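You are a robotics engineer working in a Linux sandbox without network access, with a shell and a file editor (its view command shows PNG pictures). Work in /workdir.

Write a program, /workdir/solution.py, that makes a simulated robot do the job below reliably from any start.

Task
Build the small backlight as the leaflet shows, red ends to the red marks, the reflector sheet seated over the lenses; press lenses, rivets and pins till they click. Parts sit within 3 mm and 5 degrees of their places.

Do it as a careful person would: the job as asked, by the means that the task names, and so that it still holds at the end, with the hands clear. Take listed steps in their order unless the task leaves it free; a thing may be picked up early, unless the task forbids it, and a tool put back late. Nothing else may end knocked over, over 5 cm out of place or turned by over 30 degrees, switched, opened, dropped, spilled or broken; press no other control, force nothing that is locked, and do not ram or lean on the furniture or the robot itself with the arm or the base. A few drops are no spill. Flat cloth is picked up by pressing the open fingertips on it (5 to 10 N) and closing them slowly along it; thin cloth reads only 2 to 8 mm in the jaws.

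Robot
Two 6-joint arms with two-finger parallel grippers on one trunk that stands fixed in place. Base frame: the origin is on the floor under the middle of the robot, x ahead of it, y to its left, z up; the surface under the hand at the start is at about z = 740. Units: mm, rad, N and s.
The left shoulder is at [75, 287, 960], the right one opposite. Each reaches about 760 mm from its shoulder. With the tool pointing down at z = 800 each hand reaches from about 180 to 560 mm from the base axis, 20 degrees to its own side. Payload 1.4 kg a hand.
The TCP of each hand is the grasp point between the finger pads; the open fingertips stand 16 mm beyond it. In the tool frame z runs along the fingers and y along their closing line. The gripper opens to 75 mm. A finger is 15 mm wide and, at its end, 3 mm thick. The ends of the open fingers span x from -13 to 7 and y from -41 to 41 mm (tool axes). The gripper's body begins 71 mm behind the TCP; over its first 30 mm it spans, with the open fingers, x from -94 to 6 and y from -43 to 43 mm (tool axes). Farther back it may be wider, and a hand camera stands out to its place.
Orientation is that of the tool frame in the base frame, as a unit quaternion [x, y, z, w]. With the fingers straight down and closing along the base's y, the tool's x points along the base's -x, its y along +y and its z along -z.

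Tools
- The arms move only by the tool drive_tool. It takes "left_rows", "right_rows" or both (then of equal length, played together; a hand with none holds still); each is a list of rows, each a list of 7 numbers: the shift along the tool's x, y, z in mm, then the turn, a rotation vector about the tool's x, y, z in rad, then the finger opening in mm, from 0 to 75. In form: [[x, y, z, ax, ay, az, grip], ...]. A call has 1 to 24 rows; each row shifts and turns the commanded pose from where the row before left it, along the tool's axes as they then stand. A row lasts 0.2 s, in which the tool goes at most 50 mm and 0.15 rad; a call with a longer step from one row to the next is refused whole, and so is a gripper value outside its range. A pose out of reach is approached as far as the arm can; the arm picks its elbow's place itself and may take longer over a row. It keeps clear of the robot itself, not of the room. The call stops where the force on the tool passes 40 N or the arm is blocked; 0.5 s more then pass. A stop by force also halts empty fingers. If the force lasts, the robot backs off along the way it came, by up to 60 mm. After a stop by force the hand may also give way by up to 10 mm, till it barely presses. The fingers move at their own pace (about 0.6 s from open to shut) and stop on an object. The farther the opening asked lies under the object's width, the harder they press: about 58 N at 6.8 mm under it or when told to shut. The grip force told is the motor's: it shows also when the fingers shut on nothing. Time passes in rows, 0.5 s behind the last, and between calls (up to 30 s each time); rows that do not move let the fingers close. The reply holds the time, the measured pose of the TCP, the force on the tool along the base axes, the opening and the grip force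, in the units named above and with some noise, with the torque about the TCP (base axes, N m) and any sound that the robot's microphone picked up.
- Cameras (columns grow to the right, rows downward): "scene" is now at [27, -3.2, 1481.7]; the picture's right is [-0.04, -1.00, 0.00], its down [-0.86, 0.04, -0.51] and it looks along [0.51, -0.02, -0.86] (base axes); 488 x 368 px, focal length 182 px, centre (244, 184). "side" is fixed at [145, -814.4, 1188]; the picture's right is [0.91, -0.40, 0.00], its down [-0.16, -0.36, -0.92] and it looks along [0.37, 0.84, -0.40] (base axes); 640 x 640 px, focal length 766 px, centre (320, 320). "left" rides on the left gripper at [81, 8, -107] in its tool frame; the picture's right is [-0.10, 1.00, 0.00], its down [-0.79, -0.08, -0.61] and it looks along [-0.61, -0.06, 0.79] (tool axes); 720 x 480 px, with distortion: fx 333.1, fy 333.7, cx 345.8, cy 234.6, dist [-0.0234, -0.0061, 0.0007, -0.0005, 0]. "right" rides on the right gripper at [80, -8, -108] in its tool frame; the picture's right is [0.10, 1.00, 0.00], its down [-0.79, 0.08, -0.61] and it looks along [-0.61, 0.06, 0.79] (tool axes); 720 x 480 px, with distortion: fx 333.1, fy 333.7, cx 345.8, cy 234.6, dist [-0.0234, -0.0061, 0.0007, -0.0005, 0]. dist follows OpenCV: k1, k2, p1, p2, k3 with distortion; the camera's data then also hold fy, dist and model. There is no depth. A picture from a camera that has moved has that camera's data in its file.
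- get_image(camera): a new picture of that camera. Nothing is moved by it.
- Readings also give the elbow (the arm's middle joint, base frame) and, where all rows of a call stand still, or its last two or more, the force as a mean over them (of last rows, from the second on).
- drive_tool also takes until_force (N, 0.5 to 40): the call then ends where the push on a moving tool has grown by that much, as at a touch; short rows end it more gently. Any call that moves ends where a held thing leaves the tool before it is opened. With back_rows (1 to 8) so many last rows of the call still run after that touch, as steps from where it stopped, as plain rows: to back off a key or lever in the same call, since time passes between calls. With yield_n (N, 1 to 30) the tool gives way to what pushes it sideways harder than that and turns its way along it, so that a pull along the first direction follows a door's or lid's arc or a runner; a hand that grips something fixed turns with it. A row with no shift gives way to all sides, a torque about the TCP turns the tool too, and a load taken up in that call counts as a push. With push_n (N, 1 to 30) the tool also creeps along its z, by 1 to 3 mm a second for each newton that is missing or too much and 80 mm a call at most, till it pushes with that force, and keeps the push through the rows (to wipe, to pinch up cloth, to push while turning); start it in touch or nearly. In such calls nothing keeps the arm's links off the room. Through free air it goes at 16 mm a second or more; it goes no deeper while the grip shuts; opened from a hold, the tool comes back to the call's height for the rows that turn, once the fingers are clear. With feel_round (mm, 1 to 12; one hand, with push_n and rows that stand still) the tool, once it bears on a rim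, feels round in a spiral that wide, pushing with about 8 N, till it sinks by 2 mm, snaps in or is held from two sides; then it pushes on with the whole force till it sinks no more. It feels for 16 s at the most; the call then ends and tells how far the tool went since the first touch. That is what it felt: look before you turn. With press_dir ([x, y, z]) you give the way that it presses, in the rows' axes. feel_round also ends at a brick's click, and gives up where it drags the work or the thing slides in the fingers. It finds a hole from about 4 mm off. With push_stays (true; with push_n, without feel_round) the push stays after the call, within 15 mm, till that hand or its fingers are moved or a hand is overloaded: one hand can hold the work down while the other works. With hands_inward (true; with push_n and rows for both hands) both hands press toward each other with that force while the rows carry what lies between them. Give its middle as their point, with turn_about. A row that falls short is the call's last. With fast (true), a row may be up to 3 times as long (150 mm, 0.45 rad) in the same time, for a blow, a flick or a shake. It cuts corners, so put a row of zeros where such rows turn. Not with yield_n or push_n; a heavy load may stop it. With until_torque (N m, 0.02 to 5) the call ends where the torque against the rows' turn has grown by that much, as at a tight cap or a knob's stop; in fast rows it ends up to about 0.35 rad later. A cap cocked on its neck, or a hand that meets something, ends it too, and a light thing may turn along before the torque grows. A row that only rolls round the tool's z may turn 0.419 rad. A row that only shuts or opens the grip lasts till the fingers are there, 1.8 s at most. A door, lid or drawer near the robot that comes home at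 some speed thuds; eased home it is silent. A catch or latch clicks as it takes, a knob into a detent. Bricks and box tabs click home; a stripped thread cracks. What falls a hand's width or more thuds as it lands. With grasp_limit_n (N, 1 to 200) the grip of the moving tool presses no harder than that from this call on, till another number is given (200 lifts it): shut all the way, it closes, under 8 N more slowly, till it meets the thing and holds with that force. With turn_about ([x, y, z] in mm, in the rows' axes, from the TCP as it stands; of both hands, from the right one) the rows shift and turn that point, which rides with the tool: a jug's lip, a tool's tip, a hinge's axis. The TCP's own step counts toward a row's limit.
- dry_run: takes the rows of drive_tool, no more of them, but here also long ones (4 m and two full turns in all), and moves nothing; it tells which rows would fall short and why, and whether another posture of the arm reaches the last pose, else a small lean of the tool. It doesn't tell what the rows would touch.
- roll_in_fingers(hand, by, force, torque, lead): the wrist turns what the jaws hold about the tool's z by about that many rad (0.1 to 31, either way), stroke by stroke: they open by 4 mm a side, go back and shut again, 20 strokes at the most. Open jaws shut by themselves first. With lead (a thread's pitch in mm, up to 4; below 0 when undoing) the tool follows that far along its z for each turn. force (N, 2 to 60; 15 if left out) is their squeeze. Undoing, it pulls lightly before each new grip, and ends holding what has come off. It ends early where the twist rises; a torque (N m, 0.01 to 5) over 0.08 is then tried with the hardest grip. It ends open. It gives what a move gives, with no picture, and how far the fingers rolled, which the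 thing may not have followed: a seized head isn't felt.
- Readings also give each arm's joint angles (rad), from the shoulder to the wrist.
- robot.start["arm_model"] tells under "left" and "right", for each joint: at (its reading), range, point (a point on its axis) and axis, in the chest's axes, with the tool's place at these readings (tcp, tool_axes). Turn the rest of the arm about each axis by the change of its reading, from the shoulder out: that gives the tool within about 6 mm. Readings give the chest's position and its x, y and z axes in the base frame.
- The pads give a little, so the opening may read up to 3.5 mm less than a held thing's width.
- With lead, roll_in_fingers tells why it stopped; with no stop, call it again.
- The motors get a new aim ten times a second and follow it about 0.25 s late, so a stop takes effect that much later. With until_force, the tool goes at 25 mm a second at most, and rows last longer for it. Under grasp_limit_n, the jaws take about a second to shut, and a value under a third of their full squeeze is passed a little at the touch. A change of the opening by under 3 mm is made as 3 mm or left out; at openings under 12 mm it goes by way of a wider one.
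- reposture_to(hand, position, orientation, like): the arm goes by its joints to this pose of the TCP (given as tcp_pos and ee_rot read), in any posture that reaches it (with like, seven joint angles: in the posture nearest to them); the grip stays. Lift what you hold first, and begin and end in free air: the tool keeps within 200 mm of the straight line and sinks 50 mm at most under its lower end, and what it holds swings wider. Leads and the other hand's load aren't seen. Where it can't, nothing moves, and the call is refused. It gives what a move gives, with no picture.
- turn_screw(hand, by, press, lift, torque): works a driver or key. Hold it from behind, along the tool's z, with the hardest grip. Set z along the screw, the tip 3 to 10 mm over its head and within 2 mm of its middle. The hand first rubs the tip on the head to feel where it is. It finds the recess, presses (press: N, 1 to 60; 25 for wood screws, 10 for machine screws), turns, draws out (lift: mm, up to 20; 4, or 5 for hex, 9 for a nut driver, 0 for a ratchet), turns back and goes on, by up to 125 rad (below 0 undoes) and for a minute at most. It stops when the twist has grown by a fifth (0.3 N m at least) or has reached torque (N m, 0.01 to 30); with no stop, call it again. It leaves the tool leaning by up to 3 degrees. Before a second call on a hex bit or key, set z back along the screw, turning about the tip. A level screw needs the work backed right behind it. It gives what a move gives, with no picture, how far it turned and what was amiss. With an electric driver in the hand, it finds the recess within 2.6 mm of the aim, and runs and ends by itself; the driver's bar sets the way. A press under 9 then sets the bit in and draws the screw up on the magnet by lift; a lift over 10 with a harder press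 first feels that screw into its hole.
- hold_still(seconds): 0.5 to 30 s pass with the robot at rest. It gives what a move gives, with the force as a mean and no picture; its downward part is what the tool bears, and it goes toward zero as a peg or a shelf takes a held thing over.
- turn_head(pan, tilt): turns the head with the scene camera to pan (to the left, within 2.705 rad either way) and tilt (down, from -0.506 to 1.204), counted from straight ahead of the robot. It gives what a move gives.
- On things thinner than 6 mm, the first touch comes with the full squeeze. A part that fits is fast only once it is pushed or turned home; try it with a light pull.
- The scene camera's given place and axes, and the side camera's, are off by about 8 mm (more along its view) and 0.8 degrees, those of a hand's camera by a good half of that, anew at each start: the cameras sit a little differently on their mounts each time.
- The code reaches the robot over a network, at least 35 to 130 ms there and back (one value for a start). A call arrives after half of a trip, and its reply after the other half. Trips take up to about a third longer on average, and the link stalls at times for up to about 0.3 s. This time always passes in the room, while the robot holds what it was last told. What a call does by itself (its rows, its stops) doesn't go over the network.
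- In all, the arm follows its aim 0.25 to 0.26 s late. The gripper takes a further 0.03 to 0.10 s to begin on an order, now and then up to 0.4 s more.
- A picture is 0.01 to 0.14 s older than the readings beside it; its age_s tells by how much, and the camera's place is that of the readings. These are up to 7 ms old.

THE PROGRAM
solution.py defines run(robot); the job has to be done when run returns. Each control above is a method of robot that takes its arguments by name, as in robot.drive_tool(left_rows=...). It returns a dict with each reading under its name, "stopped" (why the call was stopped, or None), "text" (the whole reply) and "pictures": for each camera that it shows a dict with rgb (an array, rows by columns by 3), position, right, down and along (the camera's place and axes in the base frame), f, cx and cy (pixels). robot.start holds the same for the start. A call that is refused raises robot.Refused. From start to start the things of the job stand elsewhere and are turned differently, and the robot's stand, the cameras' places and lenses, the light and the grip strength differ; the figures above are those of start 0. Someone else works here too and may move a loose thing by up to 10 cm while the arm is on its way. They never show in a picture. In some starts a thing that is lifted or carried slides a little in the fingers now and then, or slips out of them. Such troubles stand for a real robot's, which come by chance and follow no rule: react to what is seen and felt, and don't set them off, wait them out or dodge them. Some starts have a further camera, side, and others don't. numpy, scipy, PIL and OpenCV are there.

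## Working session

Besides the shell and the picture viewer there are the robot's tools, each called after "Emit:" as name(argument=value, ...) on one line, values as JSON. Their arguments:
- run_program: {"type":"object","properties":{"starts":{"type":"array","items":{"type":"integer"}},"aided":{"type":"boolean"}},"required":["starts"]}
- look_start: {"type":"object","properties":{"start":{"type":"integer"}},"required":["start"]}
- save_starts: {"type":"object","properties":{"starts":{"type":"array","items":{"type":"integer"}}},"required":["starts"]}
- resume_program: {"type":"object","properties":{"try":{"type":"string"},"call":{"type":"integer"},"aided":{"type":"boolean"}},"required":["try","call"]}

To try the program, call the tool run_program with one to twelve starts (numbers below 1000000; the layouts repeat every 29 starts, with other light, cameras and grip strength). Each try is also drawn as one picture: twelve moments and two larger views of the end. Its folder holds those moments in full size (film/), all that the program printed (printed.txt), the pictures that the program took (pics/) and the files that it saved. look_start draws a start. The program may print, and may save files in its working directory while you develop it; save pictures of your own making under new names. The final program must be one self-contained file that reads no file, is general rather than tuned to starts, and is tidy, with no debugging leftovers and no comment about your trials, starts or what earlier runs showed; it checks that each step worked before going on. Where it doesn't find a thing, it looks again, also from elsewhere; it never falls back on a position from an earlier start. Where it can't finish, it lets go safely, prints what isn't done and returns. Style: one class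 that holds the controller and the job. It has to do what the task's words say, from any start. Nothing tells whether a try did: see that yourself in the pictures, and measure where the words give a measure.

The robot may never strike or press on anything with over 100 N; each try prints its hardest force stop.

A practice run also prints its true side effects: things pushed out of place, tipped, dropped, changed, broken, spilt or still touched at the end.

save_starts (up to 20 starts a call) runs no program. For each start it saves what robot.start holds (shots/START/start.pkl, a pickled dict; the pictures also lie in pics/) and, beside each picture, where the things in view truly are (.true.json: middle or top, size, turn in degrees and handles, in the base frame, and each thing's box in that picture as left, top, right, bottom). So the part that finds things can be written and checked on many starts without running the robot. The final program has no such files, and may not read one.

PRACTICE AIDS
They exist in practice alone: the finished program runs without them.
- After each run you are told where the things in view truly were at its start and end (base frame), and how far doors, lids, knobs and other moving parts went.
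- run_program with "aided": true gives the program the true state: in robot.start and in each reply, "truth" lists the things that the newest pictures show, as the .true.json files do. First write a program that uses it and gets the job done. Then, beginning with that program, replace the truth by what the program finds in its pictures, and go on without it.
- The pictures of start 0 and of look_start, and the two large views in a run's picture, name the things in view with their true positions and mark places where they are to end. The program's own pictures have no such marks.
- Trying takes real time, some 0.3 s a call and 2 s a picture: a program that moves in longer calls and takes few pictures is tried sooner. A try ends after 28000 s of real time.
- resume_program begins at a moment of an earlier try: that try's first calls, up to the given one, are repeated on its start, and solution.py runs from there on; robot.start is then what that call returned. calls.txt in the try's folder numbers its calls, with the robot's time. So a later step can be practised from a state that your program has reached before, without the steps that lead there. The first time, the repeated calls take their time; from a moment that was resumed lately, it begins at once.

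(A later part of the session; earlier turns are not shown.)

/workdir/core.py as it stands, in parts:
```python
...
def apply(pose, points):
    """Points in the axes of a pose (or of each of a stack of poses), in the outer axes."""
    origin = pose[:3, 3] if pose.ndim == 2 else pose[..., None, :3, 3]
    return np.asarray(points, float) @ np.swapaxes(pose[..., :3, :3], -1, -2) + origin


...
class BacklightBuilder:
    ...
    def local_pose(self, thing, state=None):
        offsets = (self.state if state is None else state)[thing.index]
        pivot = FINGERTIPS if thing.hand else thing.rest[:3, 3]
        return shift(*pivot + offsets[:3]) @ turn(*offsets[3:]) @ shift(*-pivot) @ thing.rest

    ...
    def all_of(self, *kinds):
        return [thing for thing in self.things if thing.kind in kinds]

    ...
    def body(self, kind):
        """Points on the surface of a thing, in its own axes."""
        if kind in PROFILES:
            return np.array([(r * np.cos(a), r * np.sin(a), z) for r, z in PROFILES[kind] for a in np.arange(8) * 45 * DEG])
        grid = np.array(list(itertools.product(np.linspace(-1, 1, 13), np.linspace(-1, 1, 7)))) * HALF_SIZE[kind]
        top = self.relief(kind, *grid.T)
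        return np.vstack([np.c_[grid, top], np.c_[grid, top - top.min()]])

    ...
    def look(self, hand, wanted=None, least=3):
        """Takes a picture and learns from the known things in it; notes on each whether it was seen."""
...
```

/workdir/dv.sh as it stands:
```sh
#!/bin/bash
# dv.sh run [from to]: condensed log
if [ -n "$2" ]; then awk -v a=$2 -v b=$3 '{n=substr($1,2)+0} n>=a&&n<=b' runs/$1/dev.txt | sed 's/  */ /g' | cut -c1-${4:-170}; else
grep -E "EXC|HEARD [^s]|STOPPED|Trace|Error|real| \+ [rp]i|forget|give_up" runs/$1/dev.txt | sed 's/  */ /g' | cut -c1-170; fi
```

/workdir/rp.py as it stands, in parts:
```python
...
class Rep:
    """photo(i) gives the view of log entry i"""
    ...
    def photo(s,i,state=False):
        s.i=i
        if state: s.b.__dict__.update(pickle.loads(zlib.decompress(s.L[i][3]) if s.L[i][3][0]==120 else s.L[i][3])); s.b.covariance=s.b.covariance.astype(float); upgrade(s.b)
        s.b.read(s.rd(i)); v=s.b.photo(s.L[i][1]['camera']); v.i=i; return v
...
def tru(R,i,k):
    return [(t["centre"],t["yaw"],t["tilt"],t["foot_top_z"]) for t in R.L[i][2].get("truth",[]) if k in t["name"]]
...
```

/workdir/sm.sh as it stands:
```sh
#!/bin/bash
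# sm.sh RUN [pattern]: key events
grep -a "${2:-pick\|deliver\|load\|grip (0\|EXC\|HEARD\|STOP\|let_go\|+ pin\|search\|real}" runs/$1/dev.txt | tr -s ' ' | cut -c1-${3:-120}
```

Emit:
run_program(starts=[319,344,345,321,326,340,332,324,328,333,335,330], aided=true)

```text
start 319: the program ran to its end; ended at 1396 s after 890 calls; force stops 0; side effects: none; picture: runs/050_start319/film.png
truly, at the start (base frame, mm): small backlight pan middle [487.0, 126.0, 759.0], turned -87.0 degrees; short backlight strip middle [455.0, -123.0, 765.0], turned 0.0 degrees; short backlight strip middle [455.0, -173.0, 765.0], turned 0.0 degrees; small reflector sheet middle [473.0, 517.0, 753.0], turned 159.0 degrees; clip-on lens middle [310.0, -230.0, 765.0], turned -90.0 degrees; clip-on lens middle [352.0, -230.0, 765.0], turned -90.0 degrees; clip-on lens middle [394.0, -230.0, 765.0], turned -90.0 degrees; clip-on lens middle [436.0, -230.0, 765.0], turned -90.0 degrees; clip-on lens middle [310.0, -280.0, 765.0], turned -90.0 degrees; clip-on lens middle [352.0, -280.0, 765.0], turned -90.0 degrees; clip-on lens middle [394.0, -280.0, 765.0], turned -90.0 degrees; clip-on lens middle [436.0, -280.0, 765.0], turned -90.0 degrees; push rivet middle [641.0, 73.0, 749.0], turned -132.0 degrees; push rivet middle [682.0, -120.0, 749.0], turned 154.0 degrees; push rivet middle [341.0, -365.0, 749.0], turned 163.0 degrees; push rivet middle [756.0, -175.0, 749.0], turned -159.0 degrees
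truly, at the end (base frame, mm): small backlight pan middle [483.0, 124.0, 759.0], turned -88.0 degrees; short backlight strip middle [517.0, 124.0, 751.0], turned -88.0 degrees; short backlight strip middle [449.0, 121.0, 751.0], turned -88.0 degrees; small reflector sheet middle [483.0, 124.0, 764.0], turned 92.0 degrees; clip-on lens middle [518.0, 89.0, 755.0], turned -47.0 degrees; clip-on lens middle [516.0, 159.0, 755.0], turned -38.0 degrees; clip-on lens middle [513.0, 227.0, 755.0], turned -37.0 degrees; clip-on lens middle [521.0, 21.0, 755.0], turned -59.0 degrees; clip-on lens middle [445.0, 224.0, 755.0], turned -28.0 degrees; clip-on lens middle [448.0, 156.0, 755.0], turned -118.0 degrees; clip-on lens middle [450.0, 86.0, 755.0], turned -69.0 degrees; clip-on lens middle [452.0, 18.0, 755.0], turned -56.0 degrees; push rivet middle [539.0, 195.0, 753.0], turned -156.0 degrees; push rivet middle [427.0, 51.0, 753.0], turned 156.0 degrees; push rivet middle [545.0, 55.0, 753.0], turned 142.0 degrees; push rivet middle [421.0, 191.0, 753.0], turned -64.0 degrees
Setback: the rivet has turned in the fingers
Setback: the rivet has turned in the fingers
The backlight is built.

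start 344: the program ran to its end; ended at 1782 s after 881 calls; force stops 4, the hardest at 46 N; side effects: none; picture: runs/050_start344/film.png
truly, at the start (base frame, mm): small backlight pan middle [463.0, 146.0, 759.0], turned -96.0 degrees; short backlight strip middle [455.0, -123.0, 765.0], turned 0.0 degrees; short backlight strip middle [455.0, -173.0, 765.0], turned 0.0 degrees; small reflector sheet middle [455.0, 531.0, 753.0], turned -31.0 degrees; clip-on lens middle [310.0, -230.0, 765.0], turned -90.0 degrees; clip-on lens middle [352.0, -230.0, 765.0], turned -90.0 degrees; clip-on lens middle [394.0, -230.0, 765.0], turned -90.0 degrees; clip-on lens middle [436.0, -230.0, 765.0], turned -90.0 degrees; clip-on lens middle [310.0, -280.0, 765.0], turned -90.0 degrees; clip-on lens middle [352.0, -280.0, 765.0], turned -90.0 degrees; clip-on lens middle [394.0, -280.0, 765.0], turned -90.0 degrees; clip-on lens middle [436.0, -280.0, 765.0], turned -90.0 degrees; push rivet middle [772.0, -183.0, 749.0], turned -41.0 degrees; push rivet middle [677.0, -257.0, 749.0], turned 91.0 degrees; push rivet middle [620.0, -337.0, 749.0], turned 51.0 degrees; push rivet middle [432.0, -78.0, 749.0], turned 48.0 degrees
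truly, at the end (base frame, mm): small backlight pan middle [463.0, 146.0, 759.0], turned -96.0 degrees; short backlight strip middle [497.0, 140.0, 751.0], turned -95.0 degrees; short backlight strip middle [429.0, 147.0, 751.0], turned -95.0 degrees; small reflector sheet middle [463.0, 145.0, 764.0], turned -96.0 degrees; clip-on lens middle [494.0, 106.0, 755.0], turned -44.0 degrees; clip-on lens middle [500.0, 175.0, 755.0], turned -45.0 degrees; clip-on lens middle [507.0, 243.0, 755.0], turned -44.0 degrees; clip-on lens middle [487.0, 38.0, 755.0], turned -57.0 degrees; clip-on lens middle [433.0, 182.0, 755.0], turned -35.0 degrees; clip-on lens middle [439.0, 250.0, 755.0], turned -26.0 degrees; clip-on lens middle [426.0, 112.0, 755.0], turned -55.0 degrees; clip-on lens middle [419.0, 44.0, 755.0], turned -46.0 degrees; push rivet middle [397.0, 80.0, 753.0], turned 150.0 degrees; push rivet middle [528.0, 208.0, 753.0], turned 109.0 degrees; push rivet middle [347.0, 105.0, 747.0], turned 127.0 degrees; push rivet middle [515.0, 69.0, 753.0], turned 79.0 degrees
Setback: the rivet did not come into the jaws
Setback: stopped in row 3 (left hand): the force on the tool passed its limit at 46 N (the readings are from after the stop); the commanded pose is now the measured one
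Setback: stopped in row 2 (left hand): the force on the tool passed its limit at 43 N (the readings are from after the stop); the commanded pose is now the measured one
Setback: the rivet did not come into the jaws
dev stop

start 345: the program ran to its end; ended at 1385 s after 765 calls; force stops 0; side effects: none; picture: runs/050_start345/film.png
truly, at the start (base frame, mm): small backlight pan middle [493.0, 115.0, 759.0], turned 79.0 degrees; short backlight strip middle [454.0, -181.0, 765.0], turned 0.0 degrees; short backlight strip middle [453.0, -231.0, 765.0], turned 0.0 degrees; small reflector sheet middle [518.0, 521.0, 753.0], turned 12.0 degrees; clip-on lens middle [308.0, -287.0, 765.0], turned -90.0 degrees; clip-on lens middle [350.0, -287.0, 765.0], turned -90.0 degrees; clip-on lens middle [392.0, -287.0, 765.0], turned -90.0 degrees; clip-on lens middle [434.0, -288.0, 765.0], turned -90.0 degrees; clip-on lens middle [308.0, -337.0, 765.0], turned -90.0 degrees; clip-on lens middle [350.0, -337.0, 765.0], turned -90.0 degrees; clip-on lens middle [392.0, -337.0, 765.0], turned -90.0 degrees; clip-on lens middle [434.0, -338.0, 765.0], turned -90.0 degrees; push rivet middle [377.0, -452.0, 749.0], turned 157.0 degrees; push rivet middle [293.0, -30.0, 749.0], turned 4.0 degrees; push rivet middle [752.0, -277.0, 749.0], turned 48.0 degrees; push rivet middle [690.0, -252.0, 749.0], turned 96.0 degrees
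truly, at the end (base frame, mm): small backlight pan middle [493.0, 115.0, 759.0], turned 79.0 degrees; short backlight strip middle [527.0, 110.0, 751.0], turned 79.0 degrees; short backlight strip middle [460.0, 122.0, 751.0], turned 79.0 degrees; small reflector sheet middle [492.0, 117.0, 764.0], turned -101.0 degrees; clip-on lens middle [534.0, 144.0, 755.0], turned -21.0 degrees; clip-on lens middle [547.0, 211.0, 755.0], turned -22.0 degrees; clip-on lens middle [454.0, 88.0, 755.0], turned -62.0 degrees; clip-on lens middle [520.0, 76.0, 755.0], turned -31.0 degrees; clip-on lens middle [480.0, 223.0, 755.0], turned 69.0 degrees; clip-on lens middle [467.0, 157.0, 755.0], turned -1.0 degrees; clip-on lens middle [441.0, 21.0, 755.0], turned -41.0 degrees; clip-on lens middle [507.0, 9.0, 755.0], turned -41.0 degrees; push rivet middle [565.0, 174.0, 753.0], turned -85.0 degrees; push rivet middle [449.0, 196.0, 753.0], turned 89.0 degrees; push rivet middle [422.0, 59.0, 753.0], turned 164.0 degrees; support pin middle [437.0, 12.0, 798.0], turned -106.0 degrees
Setback: stopped in row 12 (right hand): the held thing left the tool; the commanded pose is now the measured one
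Setback: the pan is not where it was
Setback: the board is not to be found
Setback: the board is not to be found
Setback: the board is not to be found
Setback: the board is not to be found
The right hand could not finish clearing up: the board is not where it was
Stopped because the board is not to be found. Not fitted: 3 x pin

start 321: the program ran to its end; ended at 1106 s after 691 calls; force stops 0; side effects: none; picture: runs/050_start321/film.png
truly, at the start (base frame, mm): small backlight pan middle [488.0, 88.0, 759.0], turned 77.0 degrees; short backlight strip middle [466.0, -178.0, 765.0], turned -1.0 degrees; short backlight strip middle [466.0, -228.0, 765.0], turned -1.0 degrees; small reflector sheet middle [436.0, 425.0, 753.0], turned 180.0 degrees; clip-on lens middle [320.0, -283.0, 765.0], turned -91.0 degrees; clip-on lens middle [362.0, -284.0, 765.0], turned -91.0 degrees; clip-on lens middle [404.0, -284.0, 765.0], turned -91.0 degrees; clip-on lens middle [446.0, -285.0, 765.0], turned -91.0 degrees; clip-on lens middle [320.0, -333.0, 765.0], turned -91.0 degrees; clip-on lens middle [362.0, -334.0, 765.0], turned -91.0 degrees; clip-on lens middle [404.0, -334.0, 765.0], turned -91.0 degrees; clip-on lens middle [446.0, -335.0, 765.0], turned -91.0 degrees; push rivet middle [721.0, -308.0, 749.0], turned -89.0 degrees; push rivet middle [674.0, -403.0, 749.0], turned 33.0 degrees; push rivet middle [762.0, -208.0, 749.0], turned 161.0 degrees; push rivet middle [625.0, -414.0, 747.0], turned 17.0 degrees
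truly, at the end (base frame, mm): small backlight pan middle [488.0, 88.0, 759.0], turned 77.0 degrees; short backlight strip middle [521.0, 82.0, 751.0], turned 77.0 degrees; short backlight strip middle [455.0, 96.0, 751.0], turned 77.0 degrees; small reflector sheet middle [488.0, 90.0, 764.0], turned 77.0 degrees; clip-on lens middle [544.0, 182.0, 755.0], turned -31.0 degrees; clip-on lens middle [463.0, 130.0, 755.0], turned -23.0 degrees; clip-on lens middle [529.0, 116.0, 755.0], turned -12.0 degrees; clip-on lens middle [499.0, -19.0, 755.0], turned -63.0 degrees; clip-on lens middle [478.0, 197.0, 755.0], turned 59.0 degrees; clip-on lens middle [447.0, 62.0, 755.0], turned -43.0 degrees; clip-on lens middle [432.0, -4.0, 755.0], turned -42.0 degrees; clip-on lens middle [514.0, 48.0, 755.0], turned -42.0 degrees; push rivet middle [561.0, 145.0, 753.0], turned -52.0 degrees; push rivet middle [530.0, 8.0, 753.0], turned 82.0 degrees; push rivet middle [445.0, 170.0, 753.0], turned 171.0 degrees; push rivet middle [415.0, 34.0, 753.0], turned 83.0 degrees
The backlight is built.

start 326: the program ran to its end; ended at 1328 s after 765 calls; force stops 0; side effects: none; picture: runs/050_start326/film.png
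truly, at the start (base frame, mm): small backlight pan middle [523.0, 289.0, 759.0], turned -89.0 degrees; short backlight strip middle [505.0, 27.0, 765.0], turned 0.0 degrees; short backlight strip middle [505.0, -23.0, 765.0], turned 0.0 degrees; small reflector sheet middle [506.0, 698.0, 753.0], turned -67.0 degrees; clip-on lens middle [360.0, -80.0, 765.0], turned -90.0 degrees; clip-on lens middle [402.0, -80.0, 765.0], turned -90.0 degrees; clip-on lens middle [444.0, -80.0, 765.0], turned -90.0 degrees; clip-on lens middle [486.0, -80.0, 765.0], turned -90.0 degrees; clip-on lens middle [360.0, -130.0, 765.0], turned -90.0 degrees; clip-on lens middle [402.0, -130.0, 765.0], turned -90.0 degrees; clip-on lens middle [444.0, -130.0, 765.0], turned -90.0 degrees; clip-on lens middle [486.0, -130.0, 765.0], turned -90.0 degrees; push rivet middle [456.0, -219.0, 749.0], turned -152.0 degrees; push rivet middle [762.0, -116.0, 749.0], turned 11.0 degrees; push rivet middle [661.0, 273.0, 749.0], turned -129.0 degrees; push rivet middle [532.0, 73.0, 749.0], turned 114.0 degrees
truly, at the end (base frame, mm): small backlight pan middle [522.0, 289.0, 759.0], turned -89.0 degrees; short backlight strip middle [557.0, 287.0, 751.0], turned -89.0 degrees; short backlight strip middle [489.0, 287.0, 751.0], turned -89.0 degrees; small reflector sheet middle [522.0, 288.0, 764.0], turned -89.0 degrees; clip-on lens middle [558.0, 184.0, 755.0], turned -50.0 degrees; clip-on lens middle [555.0, 390.0, 755.0], turned -29.0 degrees; clip-on lens middle [556.0, 322.0, 755.0], turned -40.0 degrees; clip-on lens middle [487.0, 390.0, 755.0], turned -51.0 degrees; clip-on lens middle [557.0, 252.0, 755.0], turned -29.0 degrees; clip-on lens middle [490.0, 184.0, 755.0],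 turned -60.0 degrees; clip-on lens middle [489.0, 252.0, 755.0], turned -39.0 degrees; clip-on lens middle [488.0, 322.0, 755.0], turned -39.0 degrees; push rivet middle [580.0, 358.0, 753.0], turned -65.0 degrees; push rivet middle [462.0, 357.0, 753.0], turned 85.0 degrees; push rivet middle [464.0, 217.0, 753.0], turned -161.0 degrees; push rivet middle [582.0, 218.0, 753.0], turned 124.0 degrees
Setback: the rivet did not come into the jaws
Setback: the pin is not where it was
The backlight is built.

start 340: the program ran to its end; ended at 1106 s after 660 calls; force stops 0; side effects: none; picture: runs/050_start340/film.png
truly, at the start (base frame, mm): small backlight pan middle [530.0, 281.0, 759.0], turned -90.0 degrees; short backlight strip middle [505.0, 27.0, 765.0], turned 0.0 degrees; short backlight strip middle [505.0, -23.0, 765.0], turned 0.0 degrees; small reflector sheet middle [480.0, 682.0, 753.0], turned -106.0 degrees; clip-on lens middle [360.0, -80.0, 765.0], turned -90.0 degrees; clip-on lens middle [402.0, -80.0, 765.0], turned -90.0 degrees; clip-on lens middle [444.0, -80.0, 765.0], turned -90.0 degrees; clip-on lens middle [486.0, -80.0, 765.0], turned -90.0 degrees; clip-on lens middle [360.0, -130.0, 765.0], turned -90.0 degrees; clip-on lens middle [402.0, -130.0, 765.0], turned -90.0 degrees; clip-on lens middle [444.0, -130.0, 765.0], turned -90.0 degrees; clip-on lens middle [486.0, -130.0, 765.0], turned -90.0 degrees; push rivet middle [754.0, -107.0, 749.0], turned 164.0 degrees; push rivet middle [328.0, -54.0, 749.0], turned 179.0 degrees; push rivet middle [377.0, 117.0, 749.0], turned 156.0 degrees; push rivet middle [468.0, -185.0, 749.0], turned -153.0 degrees
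truly, at the end (base frame, mm): small backlight pan middle [530.0, 281.0, 759.0], turned -90.0 degrees; short backlight strip middle [565.0, 280.0, 751.0], turned -90.0 degrees; short backlight strip middle [497.0, 280.0, 751.0], turned -90.0 degrees; small reflector sheet middle [530.0, 280.0, 764.0], turned -90.0 degrees; clip-on lens middle [565.0, 177.0, 755.0], turned -50.0 degrees; clip-on lens middle [565.0, 383.0, 755.0], turned -30.0 degrees; clip-on lens middle [565.0, 315.0, 755.0], turned -40.0 degrees; clip-on lens middle [496.0, 383.0, 755.0], turned -50.0 degrees; clip-on lens middle [565.0, 245.0, 755.0], turned -41.0 degrees; clip-on lens middle [497.0, 177.0, 755.0], turned -60.0 degrees; clip-on lens middle [497.0, 245.0, 755.0], turned -42.0 degrees; clip-on lens middle [496.0, 315.0, 755.0], turned -40.0 degrees; push rivet middle [471.0, 210.0, 753.0], turned -177.0 degrees; push rivet middle [589.0, 210.0, 753.0], turned -149.0 degrees; push rivet middle [471.0, 350.0, 753.0], turned 13.0 degrees; push rivet middle [589.0, 350.0, 753.0], turned -84.0 degrees
Setback: the rivet is not where it was
The backlight is built.

start 332: the program ran to its end; ended at 1081 s after 613 calls; force stops 0; side effects: none; picture: runs/050_start332/film.png
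truly, at the start (base frame, mm): small backlight pan middle [442.0, 201.0, 759.0], turned 90.0 degrees; short backlight strip middle [505.0, -123.0, 765.0], turned 0.0 degrees; short backlight strip middle [505.0, -173.0, 765.0], turned 0.0 degrees; small reflector sheet middle [495.0, 532.0, 753.0], turned -1.0 degrees; clip-on lens middle [360.0, -230.0, 765.0], turned -90.0 degrees; clip-on lens middle [402.0, -230.0, 765.0], turned -90.0 degrees; clip-on lens middle [444.0, -230.0, 765.0], turned -90.0 degrees; clip-on lens middle [486.0, -230.0, 765.0], turned -90.0 degrees; clip-on lens middle [360.0, -280.0, 765.0], turned -90.0 degrees; clip-on lens middle [402.0, -280.0, 765.0], turned -90.0 degrees; clip-on lens middle [444.0, -280.0, 765.0], turned -90.0 degrees; clip-on lens middle [486.0, -280.0, 765.0], turned -90.0 degrees; push rivet middle [437.0, -30.0, 749.0], turned -35.0 degrees; push rivet middle [604.0, 81.0, 749.0], turned 172.0 degrees; push rivet middle [646.0, -63.0, 749.0], turned -88.0 degrees; push rivet middle [394.0, -33.0, 749.0], turned -103.0 degrees
truly, at the end (base frame, mm): small backlight pan middle [442.0, 201.0, 759.0], turned 90.0 degrees; short backlight strip middle [476.0, 203.0, 751.0], turned 90.0 degrees; short backlight strip middle [408.0, 203.0, 751.0], turned 90.0 degrees; small reflector sheet middle [441.0, 203.0, 764.0], turned -90.0 degrees; clip-on lens middle [476.0, 168.0, 755.0], turned -38.0 degrees; clip-on lens middle [476.0, 238.0, 755.0], turned -21.0 degrees; clip-on lens middle [408.0, 168.0, 755.0], turned -61.0 degrees; clip-on lens middle [476.0, 100.0, 755.0], turned -40.0 degrees; clip-on lens middle [476.0, 306.0, 755.0], turned 0.0 degrees; clip-on lens middle [408.0, 306.0, 755.0], turned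 41.0 degrees; clip-on lens middle [408.0, 238.0, 755.0], turned -81.0 degrees; clip-on lens middle [408.0, 100.0, 755.0], turned -49.0 degrees; push rivet middle [500.0, 272.0, 753.0], turned 4.0 degrees; push rivet middle [383.0, 132.0, 753.0], turned 163.0 degrees; push rivet middle [382.0, 272.0, 753.0], turned -36.0 degrees; push rivet middle [501.0, 132.0, 753.0], turned -84.0 degrees
Setback: the pin did not come into the jaws
Setback: no hand can bring a pin to its place
Setback: no hand can bring a pin to its place
Setback: no hand can bring a pin to its place
Setback: no hand can bring a pin to its place
Stopped because no hand can bring a pin to its place. Not fitted: 2 x pin

start 324: the program ran to its end; ended at 930 s after 580 calls; force stops 0; side effects: none; picture: runs/050_start324/film.png
truly, at the start (base frame, mm): small backlight pan middle [433.0, 212.0, 759.0], turned -94.0 degrees; short backlight strip middle [405.0, -23.0, 765.0], turned 0.0 degrees; short backlight strip middle [405.0, -73.0, 765.0], turned 0.0 degrees; small reflector sheet middle [446.0, 579.0, 753.0], turned 3.0 degrees; clip-on lens middle [260.0, -130.0, 765.0], turned -90.0 degrees; clip-on lens middle [302.0, -130.0, 765.0], turned -90.0 degrees; clip-on lens middle [344.0, -130.0, 765.0], turned -90.0 degrees; clip-on lens middle [386.0, -130.0, 765.0], turned -90.0 degrees; clip-on lens middle [260.0, -180.0, 765.0], turned -90.0 degrees; clip-on lens middle [302.0, -180.0, 765.0], turned -90.0 degrees; clip-on lens middle [344.0, -180.0, 765.0], turned -90.0 degrees; clip-on lens middle [386.0, -180.0, 765.0], turned -90.0 degrees; push rivet middle [471.0, -315.0, 749.0], turned -41.0 degrees; push rivet middle [534.0, -245.0, 749.0], turned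 -17.0 degrees; push rivet middle [632.0, 3.0, 749.0], turned 136.0 degrees; push rivet middle [306.0, -254.0, 749.0], turned 78.0 degrees
truly, at the end (base frame, mm): small backlight pan middle [433.0, 212.0, 759.0], turned -94.0 degrees; short backlight strip middle [466.0, 209.0, 751.0], turned -94.0 degrees; short backlight strip middle [398.0, 212.0, 751.0], turned -94.0 degrees; small reflector sheet middle [431.0, 212.0, 764.0], turned -94.0 degrees; clip-on lens middle [459.0, 106.0, 755.0], turned -43.0 degrees; clip-on lens middle [464.0, 174.0, 755.0], turned -54.0 degrees; clip-on lens middle [473.0, 312.0, 755.0], turned -34.0 degrees; clip-on lens middle [392.0, 110.0, 755.0], turned -73.0 degrees; clip-on lens middle [468.0, 244.0, 755.0], turned -32.0 degrees; clip-on lens middle [396.0, 177.0, 755.0], turned -54.0 degrees; clip-on lens middle [405.0, 315.0, 755.0], turned -34.0 degrees; clip-on lens middle [401.0, 247.0, 755.0], turned -33.0 degrees; push rivet middle [369.0, 144.0, 753.0], turned 24.0 degrees; push rivet middle [487.0, 137.0, 753.0], turned 31.0 degrees; push rivet middle [378.0, 284.0, 753.0], turned 86.0 degrees; push rivet middle [496.0, 277.0, 753.0], turned 146.0 degrees
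The backlight is built.

start 328: the program ran to its end; ended at 744 s after 471 calls; force stops 0; side effects: none; picture: runs/050_start328/film.png
truly, at the start (base frame, mm): small backlight pan middle [416.0, 176.0, 759.0], turned -82.0 degrees; short backlight strip middle [405.0, -73.0, 765.0], turned 0.0 degrees; short backlight strip middle [405.0, -123.0, 765.0], turned 0.0 degrees; small reflector sheet middle [423.0, 571.0, 753.0], turned 151.0 degrees; clip-on lens middle [260.0, -180.0, 765.0], turned -90.0 degrees; clip-on lens middle [302.0, -180.0, 765.0], turned -90.0 degrees; clip-on lens middle [344.0, -180.0, 765.0], turned -90.0 degrees; clip-on lens middle [386.0, -180.0, 765.0], turned -90.0 degrees; clip-on lens middle [260.0, -230.0, 765.0], turned -90.0 degrees; clip-on lens middle [302.0, -230.0, 765.0], turned -90.0 degrees; clip-on lens middle [344.0, -230.0, 765.0], turned -90.0 degrees; clip-on lens middle [386.0, -230.0, 765.0], turned -90.0 degrees; push rivet middle [635.0, -111.0, 749.0], turned -166.0 degrees; push rivet middle [419.0, -301.0, 749.0], turned -59.0 degrees; push rivet middle [616.0, -72.0, 749.0], turned 76.0 degrees; push rivet middle [470.0, -364.0, 749.0], turned 9.0 degrees
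truly, at the end (base frame, mm): small backlight pan middle [416.0, 176.0, 759.0], turned -82.0 degrees; short backlight strip middle [450.0, 179.0, 751.0], turned -82.0 degrees; short backlight strip middle [382.0, 170.0, 751.0], turned -82.0 degrees; small reflector sheet middle [415.0, 175.0, 766.0], turned 98.0 degrees; clip-on lens middle [464.0, 77.0, 755.0], turned -52.0 degrees; clip-on lens middle [455.0, 144.0, 755.0], turned -53.0 degrees; clip-on lens middle [436.0, 281.0, 755.0], turned -32.0 degrees; clip-on lens middle [396.0, 68.0, 755.0], turned -62.0 degrees; clip-on lens middle [445.0, 214.0, 755.0], turned -31.0 degrees; clip-on lens middle [377.0, 204.0, 755.0], turned -33.0 degrees; clip-on lens middle [369.0, 272.0, 755.0], turned -13.0 degrees; clip-on lens middle [387.0, 135.0, 755.0], turned -52.0 degrees; push rivet middle [635.0, -111.0, 749.0], turned -166.0 degrees; push rivet middle [419.0, -301.0, 749.0], turned -59.0 degrees; push rivet middle [616.0, -72.0, 749.0], turned 76.0 degrees; push rivet middle [470.0, -364.0, 749.0], turned 9.0 degrees
Setback: stopped in row 3 (left hand): the held thing left the tool; the commanded pose is now the measured one
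Setback: the sheet is not in its seat
Setback: no hand can bring a sheet to its place
Setback: no hand can bring a sheet to its place
Setback: no hand can bring a sheet to its place
Setback: no hand can bring a sheet to its place
Stopped because no hand can bring a sheet to its place. Not fitted: 1 x sheet, 4 x rivet, 4 x pin

start 333: the program ran to its end; ended at 1222 s after 716 calls; force stops 0; side effects: none; picture: runs/050_start333/film.png
truly, at the start (base frame, mm): small backlight pan middle [473.0, 145.0, 759.0], turned -180.0 degrees; short backlight strip middle [455.0, -173.0, 765.0], turned 0.0 degrees; short backlight strip middle [455.0, -223.0, 765.0], turned 0.0 degrees; small reflector sheet middle [595.0, 455.0, 753.0], turned 25.0 degrees; clip-on lens middle [310.0, -280.0, 765.0], turned -90.0 degrees; clip-on lens middle [352.0, -280.0, 765.0], turned -90.0 degrees; clip-on lens middle [394.0, -280.0, 765.0], turned -90.0 degrees; clip-on lens middle [436.0, -280.0, 765.0], turned -90.0 degrees; clip-on lens middle [310.0, -330.0, 765.0], turned -90.0 degrees; clip-on lens middle [352.0, -330.0, 765.0], turned -90.0 degrees; clip-on lens middle [394.0, -330.0, 765.0], turned -90.0 degrees; clip-on lens middle [436.0, -330.0, 765.0], turned -90.0 degrees; push rivet middle [322.0, -406.0, 749.0], turned 139.0 degrees; push rivet middle [284.0, -53.0, 749.0], turned 55.0 degrees; push rivet middle [565.0, -405.0, 749.0], turned -112.0 degrees; push rivet middle [588.0, -71.0, 749.0], turned -134.0 degrees
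truly, at the end (base frame, mm): small backlight pan middle [473.0, 145.0, 759.0], turned -180.0 degrees; short backlight strip middle [472.0, 179.0, 751.0], turned -179.0 degrees; short backlight strip middle [472.0, 112.0, 751.0], turned -180.0 degrees; small reflector sheet middle [471.0, 146.0, 764.0], turned 1.0 degrees; clip-on lens middle [575.0, 112.0, 755.0], turned -39.0 degrees; clip-on lens middle [575.0, 180.0, 755.0], turned -28.0 degrees; clip-on lens middle [437.0, 178.0, 755.0], turned -70.0 degrees; clip-on lens middle [507.0, 179.0, 755.0], turned 11.0 degrees; clip-on lens middle [369.0, 178.0, 755.0], turned -69.0 degrees; clip-on lens middle [369.0, 112.0, 755.0], turned -28.0 degrees; clip-on lens middle [437.0, 112.0, 755.0], turned -29.0 degrees; clip-on lens middle [507.0, 112.0, 755.0], turned -39.0 degrees; push rivet middle [401.0, 204.0, 753.0], turned -77.0 degrees; push rivet middle [542.0, 87.0, 753.0], turned 81.0 degrees; push rivet middle [402.0, 86.0, 753.0], turned -43.0 degrees; push rivet middle [541.0, 205.0, 753.0], turned -90.0 degrees
The backlight is built.

start 335: the program ran to its end; ended at 1402 s after 830 calls; force stops 0; side effects: none; picture: runs/050_start335/film.png
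truly, at the start (base frame, mm): small backlight pan middle [473.0, 83.0, 759.0], turned -89.0 degrees; short backlight strip middle [436.0, -177.0, 765.0], turned 0.0 degrees; short backlight strip middle [436.0, -227.0, 765.0], turned 0.0 degrees; small reflector sheet middle [553.0, 408.0, 753.0], turned 7.0 degrees; clip-on lens middle [291.0, -284.0, 765.0], turned -90.0 degrees; clip-on lens middle [333.0, -284.0, 765.0], turned -90.0 degrees; clip-on lens middle [375.0, -284.0, 765.0], turned -90.0 degrees; clip-on lens middle [417.0, -284.0, 765.0], turned -90.0 degrees; clip-on lens middle [291.0, -334.0, 765.0], turned -90.0 degrees; clip-on lens middle [333.0, -334.0, 765.0], turned -90.0 degrees; clip-on lens middle [375.0, -334.0, 765.0], turned -90.0 degrees; clip-on lens middle [417.0, -334.0, 765.0], turned -90.0 degrees; push rivet middle [762.0, -349.0, 749.0], turned 98.0 degrees; push rivet middle [632.0, -416.0, 749.0], turned -136.0 degrees; push rivet middle [607.0, -289.0, 752.0], turned -116.0 degrees; push rivet middle [395.0, -134.0, 749.0], turned 104.0 degrees
truly, at the end (base frame, mm): small backlight pan middle [473.0, 83.0, 759.0], turned -89.0 degrees; short backlight strip middle [507.0, 83.0, 751.0], turned -89.0 degrees; short backlight strip middle [439.0, 81.0, 751.0], turned -89.0 degrees; small reflector sheet middle [472.0, 82.0, 764.0], turned -89.0 degrees; clip-on lens middle [506.0, 118.0, 755.0], turned -17.0 degrees; clip-on lens middle [505.0, 186.0, 755.0], turned -27.0 degrees; clip-on lens middle [440.0, 46.0, 755.0], turned -49.0 degrees; clip-on lens middle [508.0, 48.0, 755.0], turned -48.0 degrees; clip-on lens middle [437.0, 184.0, 755.0], turned -108.0 degrees; clip-on lens middle [438.0, 116.0, 755.0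], turned -100.0 degrees; clip-on lens middle [441.0, -22.0, 755.0], turned -38.0 degrees; clip-on lens middle [509.0, -20.0, 755.0], turned -61.0 degrees; push rivet middle [416.0, 10.0, 753.0], turned 170.0 degrees; push rivet middle [531.0, 153.0, 753.0], turned -85.0 degrees; push rivet middle [413.0, 150.0, 753.0], turned -174.0 degrees; push rivet middle [534.0, 13.0, 753.0], turned 105.0 degrees
Setback: the rivet is not where it was
Setback: the rivet is not where it was
The backlight is built.

start 330: the program ran to its end; ended at 1187 s after 702 calls; force stops 0; side effects: none; picture: runs/050_start330/film.png
truly, at the start (base frame, mm): small backlight pan middle [462.0, 231.0, 759.0], turned 6.0 degrees; short backlight strip middle [459.0, -9.0, 765.0], turned -4.0 degrees; short backlight strip middle [456.0, -59.0, 765.0], turned -4.0 degrees; small reflector sheet middle [544.0, 622.0, 753.0], turned 19.0 degrees; clip-on lens middle [307.0, -106.0, 765.0], turned -94.0 degrees; clip-on lens middle [349.0, -109.0, 765.0], turned -94.0 degrees; clip-on lens middle [391.0, -112.0, 765.0], turned -94.0 degrees; clip-on lens middle [433.0, -114.0, 765.0], turned -94.0 degrees; clip-on lens middle [304.0, -156.0, 765.0], turned -94.0 degrees; clip-on lens middle [346.0, -159.0, 765.0], turned -94.0 degrees; clip-on lens middle [388.0, -162.0, 765.0], turned -94.0 degrees; clip-on lens middle [430.0, -164.0, 765.0], turned -94.0 degrees; push rivet middle [610.0, -257.0, 749.0], turned -108.0 degrees; push rivet middle [751.0, -142.0, 749.0], turned 175.0 degrees; push rivet middle [405.0, -247.0, 749.0], turned -150.0 degrees; push rivet middle [666.0, -53.0, 749.0], turned -86.0 degrees
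truly, at the end (base frame, mm): small backlight pan middle [462.0, 231.0, 759.0], turned 6.0 degrees; short backlight strip middle [468.0, 197.0, 751.0], turned 6.0 degrees; short backlight strip middle [460.0, 265.0, 751.0], turned 6.0 degrees; small reflector sheet middle [464.0, 232.0, 764.0], turned 6.0 degrees; clip-on lens middle [570.0, 209.0, 755.0], turned -43.0 degrees; clip-on lens middle [563.0, 276.0, 755.0], turned -45.0 degrees; clip-on lens middle [495.0, 269.0, 755.0], turned -44.0 degrees; clip-on lens middle [426.0, 261.0, 755.0], turned -54.0 degrees; clip-on lens middle [503.0, 201.0, 755.0], turned -43.0 degrees; clip-on lens middle [433.0, 194.0, 755.0], turned -53.0 degrees; clip-on lens middle [358.0, 254.0, 755.0], turned -34.0 degrees; clip-on lens middle [365.0, 186.0, 755.0], turned -62.0 degrees; push rivet middle [527.0, 297.0, 753.0], turned -78.0 degrees; push rivet middle [388.0, 282.0, 753.0], turned -71.0 degrees; push rivet middle [540.0, 180.0, 753.0], turned -112.0 degrees; push rivet middle [401.0, 164.0, 753.0], turned -67.0 degrees
The backlight is built.
```

```bash
cd /workdir; for s in 344 345 332 328; do echo == $s; ./sm.sh 050_start$s "EXC\|HEARD [^s]\|real" 100; done; ./sm.sh 050_start328 "pick left sheet" 100
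```

```text
== 344
[565 984s] EXC RuntimeError('the rivet did not come into the jaws')
[696 1226s] EXC RuntimeError('stopped in row 3 (left hand): the force on the tool passed its limit a
[712 1253s] EXC RuntimeError('stopped in row 2 (left hand): the force on the tool passed its limit a
[731 1285s] EXC RuntimeError('the rivet did not come into the jaws')
[881 1781s] EXC RuntimeError('a rivet is not to be found')
[881 1781s] real 2730 cpu 432
== 345
[112 281s] EXC RuntimeError('stopped in row 12 (right hand): the held thing left the tool; the comma
[621 1079s] EXC RuntimeError('the pan is not where it was')
[662 1171s] EXC RuntimeError('the board is not to be found')
[693 1235s] EXC RuntimeError('the board is not to be found')
[724 1298s] EXC RuntimeError('the board is not to be found')
[755 1360s] EXC RuntimeError('the board is not to be found')
[764 1384s] EXC RuntimeError('the board is not where it was')
[765 1385s] real 2365 cpu 249
== 332
[588 991s] EXC RuntimeError('the pin did not come into the jaws')
[600 1017s] EXC RuntimeError('no hand can bring a pin to its place')
[604 1036s] EXC RuntimeError('no hand can bring a pin to its place')
[608 1053s] EXC RuntimeError('no hand can bring a pin to its place')
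[612 1070s] EXC RuntimeError('no hand can bring a pin to its place')
[613 1081s] real 1858 cpu 188
== 328
[106 235s] EXC RuntimeError('stopped in row 3 (left hand): the held thing left the tool; the command
[466 732s] EXC RuntimeError('the sheet is not in its seat')
[468 735s] EXC RuntimeError('no hand can bring a sheet to its place')
[469 735s] EXC RuntimeError('no hand can bring a sheet to its place')
[470 735s] EXC RuntimeError('no hand can bring a sheet to its place')
[471 735s] EXC RuntimeError('no hand can bring a sheet to its place')
[471 735s] real 1301 cpu 144
[446 703s] pick left sheet#10[424.3 571.5 740. ]y151t0 cost4.7 lean52 -> (0.0, 0.0, 11.0)
```

```bash
cd /workdir; ./dv.sh 050_start328 453 467 130; ./dv.sh 050_start345 610 640 130; python3 sh.py 050_start328 466; cp tmp/m.png tmp/m1.png; python3 sh.py 050_start345 $(awk '{n=substr($1,2)+0} n>=610&&n<=640' runs/050_start345/dev.txt | grep -a "look.*False" | sed 's/^.\([0-9]*\).*/\1/' | sed -n '1p;2p;5p'); python3 -c "
import cv2,numpy as np
a=cv2.imread('tmp/m.png'); a[480:,720:]=cv2.imread('tmp/m1.png'); cv2.imwrite('tmp/m.png',a)"
```

```text
[453 713s] grip (0, 25) 0.1 [282.9 650.6 758.7]
[454 715s] mv [282.9 650.6 798.7] miss [ 0.8 0.6 -1.4] F [-0.38 0.12 -1.49] w 0.1
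[454 715s] deliver left sheet#10[425.9 572. 779.3]y151t0 cost0.1 lean52 -> (0.0, 0.0, 11.0)
[456 719s] look left 
[456 719s] load w 0.1 [-0.18 -1.14 -2.19 2.08 0.59 -0.44] sheet#10:6/0.17/d8.6
[457 721s] mv [395.5 335.3 781.5] miss [ 1.2 0.1 -1. ] F [-0.97 -0.08 0.83] w 0.1
[458 721s] look left 
[458 721s] load w 0.1 [-0.45 -1.36 -0.43 2.21 -0.2 -0.66] sheet#10:6/0.14/d3.2
[459 723s] mv [394.6 336.6 780.4] miss [0.3 0.2 0.6] F [-0.68 -0.9 0.3 ] w 0.1
[460 724s] mv [394.6 336.6 776.9] miss [ 0.4 0.3 -0.4] F [-0.48 -0.13 -0.03] w 0.1
[461 725s] mv [394.6 336.6 774.9] miss [-0. -0.1 0.1] F [-0.4 0.4 1.3] w 0.1
[461 725s] let_go left [ 0. 0. 11.] pan#9[416.8 174.8 740. ]y-82t0
[462 726s] grip (6,) 6.2 [394.7 335.3 777.4]
[463 727s] mv [384.3 355.9 796.4] miss [ 0. -0.5 0.1] F [ 0.06 -0.69 -0.88] w 6.2
[464 729s] mv [384.3 355.4 831.6] miss [ 0.8 -0. -0.9] F [ 0.09 -0.08 -1.15] w 6.2
[464 729s] check_seat sheet#10[416.8 174.8 751. ]y98t0
[464 729s] inspect sheet#10[416.8 174.8 751. ]y98t0
[466 732s] look left ('sheet', True) pan#9:12/0.53/d0.9 sheet#10:17/0.17/d2.3
[466 732s] EXC RuntimeError('the sheet is not in its seat')
[466 732s] withdraw
[466 732s] take_stock
[610 1065s] look right ('pin', True) board#11:5/0.15/d1.3 pin#27:69/0.51/d0.3 pin#29:81/0.35/d0.1
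[611 1066s] mv [ 521.2 -288.7 756.8] miss [-0.2 -0.6 -0.1] F [-0.32 -0.08 1.08] w 26.4
[612 1067s] grip (0, 50) 12.2 [ 520.8 -289.3 756.5]
[613 1069s] mv [ 520.8 -289.3 796.5] miss [-2. -0.6 -4. ] F [-0.6 -0.15 -5.91] w 12.2
[613 1069s] deliver right pin#29[ 516.7 -289.9 779.3]y-3t1 cost0.3 lean24 -> (-69.0, 0.0, 3.5)
[615 1072s] look right ('pan', False)
[615 1072s] inspect pan#9[493.8 116.3 740. ]y79t0 ['right']
[617 1074s] look right ('pan', False)
[619 1076s] look right ('pan', False)
[621 1079s] look right ('pan', False)
[621 1079s] EXC RuntimeError('the pan is not where it was')
[621 1079s] withdraw
[622 1081s] take_stock
[624 1086s] find_large pan#9[493.8 116.3 740. ]y79t0 rec
[624 1086s] inspect pan#9[507. 123. 740.]y80t0
[626 1093s] look left ('pan', False)
[628 1097s] look left ('pan', False) pin#27:47/0.32/d1.1 pin#28:64/0.29/d0.6
[630 1102s] look left ('pan', True) pan#9:5/0.08/d14.2
[630 1102s] inspect board#11[ 453.5 -263.1 740. ]y-0t0
[633 1112s] look right ('board', False) pin#27:65/0.24/d0.7
[635 1114s] look right ('board', False) pin#27:62/0.26/d0.6
[637 1118s] look right ('board', False) pin#27:63/0.24/d1.2 pin#28:66/0.17/d0.4
[637 1118s] find_large board#11[ 453.5 -263.1 740. ]y-0t0 rec
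[637 1118s] inspect board#11[423. -29. 740.]y80t0
[640 1127s] look left ('board', False) pan#9:3/0.06/d0.3
```

View /workdir/tmp/m.png

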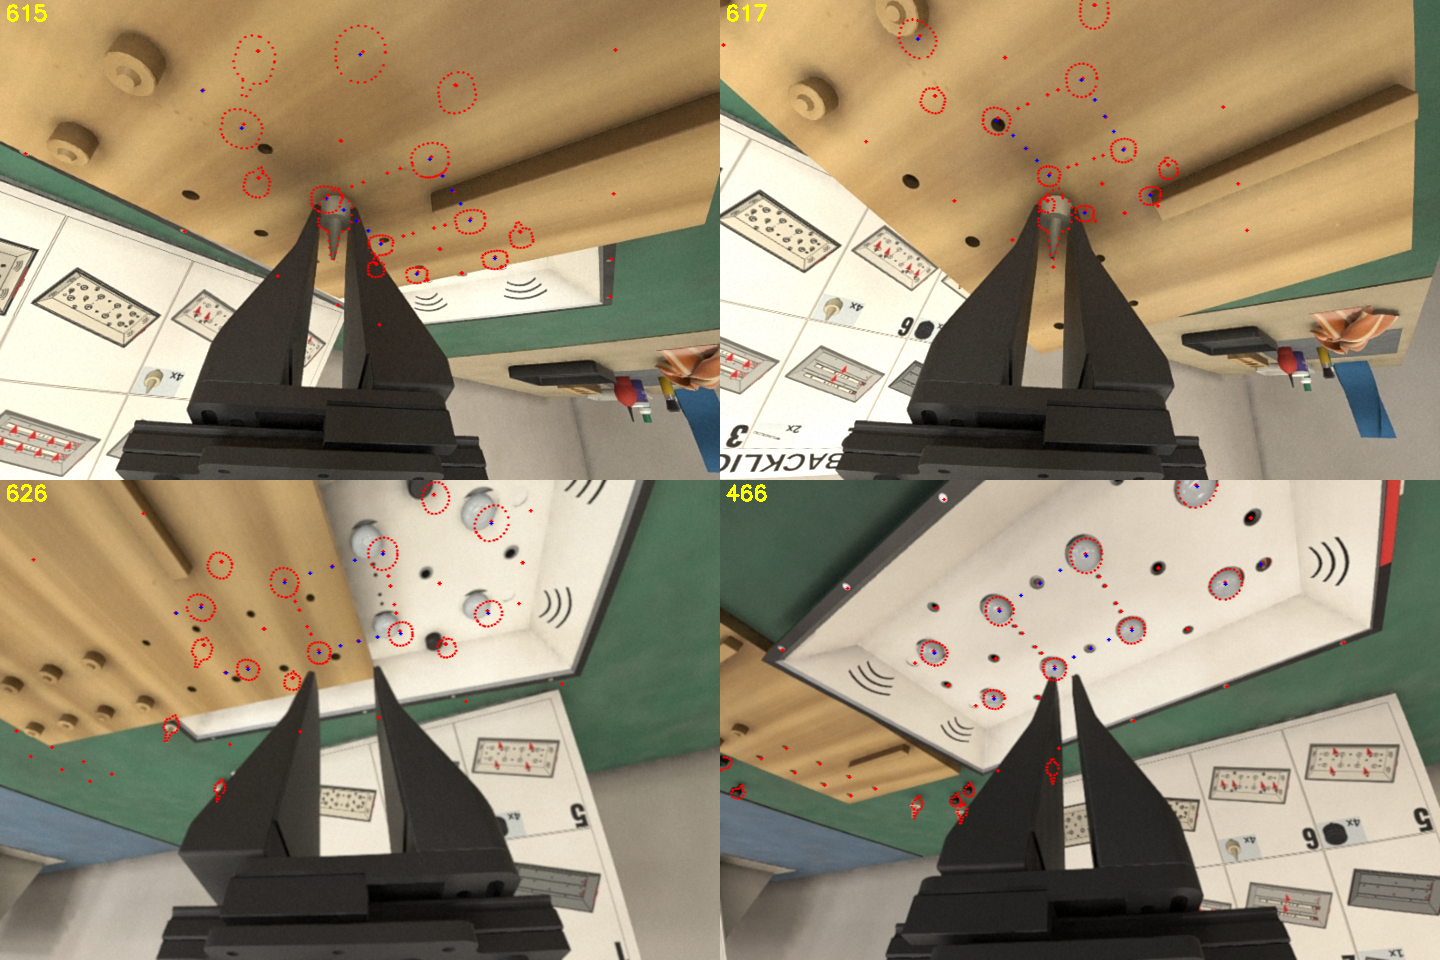

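```bash
cd /workdir; ./sm.sh 050_start345 "+ pin\|+ rivet\|pick.*pin\|deliver.*pin" 120; ./sm.sh 046_start316 "+ pin" 100; ./dv.sh 050_start332 571 601 120 | grep -v "look"; cat > tmp/a54.py <<'E'
from rp import *
R=Rep('050_start328'); v=R.photo(466,True); b=R.b; s=b.all_of('sheet')[0]
print(tru(R,466,'sheet'),tru(R,466,'pan'))
b.photo=lambda h:v; b.look('left',s,3); c=b.body('sheet'); d=apply(b.local_pose(s),c)-apply(s.rest,c); print(d.min(0),d.max(0),b.state[s.index]*[1,1,1,57,57,57])
R=Rep('050_start345')
for i in (608,610,615): print(tru(R,i,'pin'))
E
PYTHONPATH=.:$PYTHONPATH python3 tmp/a54.py; python3 sh.py 050_start345 608 610 -c 230,130,470,290;  cp tmp/m.png tmp/m1.png; python3 sh.py 050_start332 $(./dv.sh 050_start332 571 601 | grep -a "look right" | sed 's/^.\([0-9]*\).*/\1/' | sed -n '5p;7p') -c 200,60,500,260; python3 -c "
import cv2,numpy as np
cv2.imwrite('tmp/m.png',cv2.resize(np.vstack([cv2.imread('tmp/m1.png'),cv2.imread('tmp/m.png')]),None,fx=.7,fy=.7,interpolation=cv2.INTER_AREA))"
```

```text
[33 72s] + rivet#22[ 691.1 -252.3 740. ]y0t0
[33 72s] + rivet#23[ 753. -276.9 740. ]y0t0
[37 91s] + rivet#24[ 376. -451.8 740. ]y0t0
[42 112s] + rivet#25[293.4 -30.1 740. ]y0t0
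[51 143s] + pin#26[ 486.9 -113.9 740. ]y0t0
[51 143s] + pin#27[ 552.4 -117.3 740. ]y0t0
[61 172s] + pin#28[ 699.8 -183.7 740. ]y0t0
[77 214s] + pin#29[ 519.1 -288.4 743. ]y0t0
[587 1028s] pick right pin#26[ 486.8 -113.3 740. ]y-1t0 cost0.3 lean20 -> (-125.0, 0.0, 3.5)
[595 1045s] deliver right pin#26[ 486.4 -113.4 777.4]y-1t0 cost0.1 lean20 -> (-125.0, 0.0, 3.5)
[606 1059s] pick right pin#29[ 518.7 -288.7 743. ]y-3t0 cost0.6 lean24 -> (-69.0, 0.0, 3.5)
[613 1069s] deliver right pin#29[ 516.7 -289.9 779.3]y-3t1 cost0.3 lean24 -> (-69.0, 0.0, 3.5)
[756 1365s] deliver right pin#29[ 154.9 -512. 959.5]y-65t24 cost11.5 lean24 -> [ 25. -75. 3.]
[51 143s] + pin#26[ 699.5 -183.1 740. ]y0t0
[55 155s] + pin#27[ 486.4 -112.6 740. ]y0t0
[55 155s] + pin#28[ 552.2 -115.5 740. ]y0t0
[79 227s] + pin#29[ 518.1 -287.1 743. ]y0t0
[571 966s] mv [443.9 136.5 760.5] miss [-3. -0.9 -8.4] F [-5.3 -8. 20. ] w 12.4
[572 968s] mv [443.9 136.5 756.5] miss [-0.9 0.5 0.6] F [-4.3 -2.5 -0.2] w 12.4
[572 968s] let_go right [-69. 0. 3.5] pan#9[441.8 202.6 740. ]y90t0
[573 969s] grip (23,) 23.4 [443.1 136.9 757. ]
[574 970s] mv [443.2 136.9 792. ] miss [-0.7 1. -2.1] F [ 1.04 0.77 -2.22] w 23.4
[574 970s] fit_one pin
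[574 970s] pick right pin#27[ 765.7 -121.3 740. ]y1t0 cost35.7 lean64 -> [399. -27. 740.]
[577 979s] mv [ 753.4 -124.4 777.9] miss [-0.1 -0.7 1. ] F [-5.43 -1.6 1.58] w 26.4
[578 980s] mv [ 753.4 -124.4 777.9] miss [0.8 0. 0.2] F [-5.36 -1.63 1.8 ] w 26.4
[580 982s] mv [ 759.9 -123.9 774.5] miss [-0.6 -0.2 0.1] F [-6.02 -1.38 1.98] w 26.4
[582 984s] mv [ 766.1 -123.4 771.5] miss [-0. 0.8 0.3] F [-6.59 -1.32 1.6 ] w 26.4
[584 986s] mv [ 771.4 -123.1 768.9] miss [ 0.3 -0.3 0.5] F [-4.3 -0.27 1.68] w 26.4
[586 988s] mv [ 771.4 -123.2 768.9] miss [-0.3 0.3 -0. ] F [-2.72 -0.69 0.5 ] w 26.4
[587 990s] grip (0, 20) 0.0 [ 771.3 -123.5 768.4]
[588 991s] grip (26,) 25.9 [ 770.3 -123.9 767. ]
[588 991s] EXC RuntimeError('the pin did not come into the jaws')
[588 991s] withdraw
[589 993s] mv [ 761.4 -149.8 802. ] miss [-0.8 0.2 -2.8] F [ 5.6 1.73 -2.02] w 25.9
[589 993s] forget pin#27[ 765.9 -120.8 739.7]y1t0
[589 993s] take_stock
[592 1000s] inspect pan#9[441.8 202.6 740. ]y90t0
[594 1004s] fit_one pin
[594 1004s] search ['pin']
[596 1009s] examine [ 765.9 -120.8 752. ]
[600 1017s] + pin#30[772.3 -59.5 747. ]y-105t90
[600 1017s] EXC RuntimeError('no hand can bring a pin to its place')
[600 1017s] withdraw
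[600 1017s] take_stock
[([415.0, 175.0, 766.0], 98.0, 1, [751.0, 782.0])] [([416.0, 176.0, 759.0], -82.0, 0, [740.0, 779.0])]
[-0.45 -2.36 -0.56] [ 1.03 -0.08  4.41] [-0.01 -1.19  1.93  0.06  0.78  0.37]
[]
[]
[]
```

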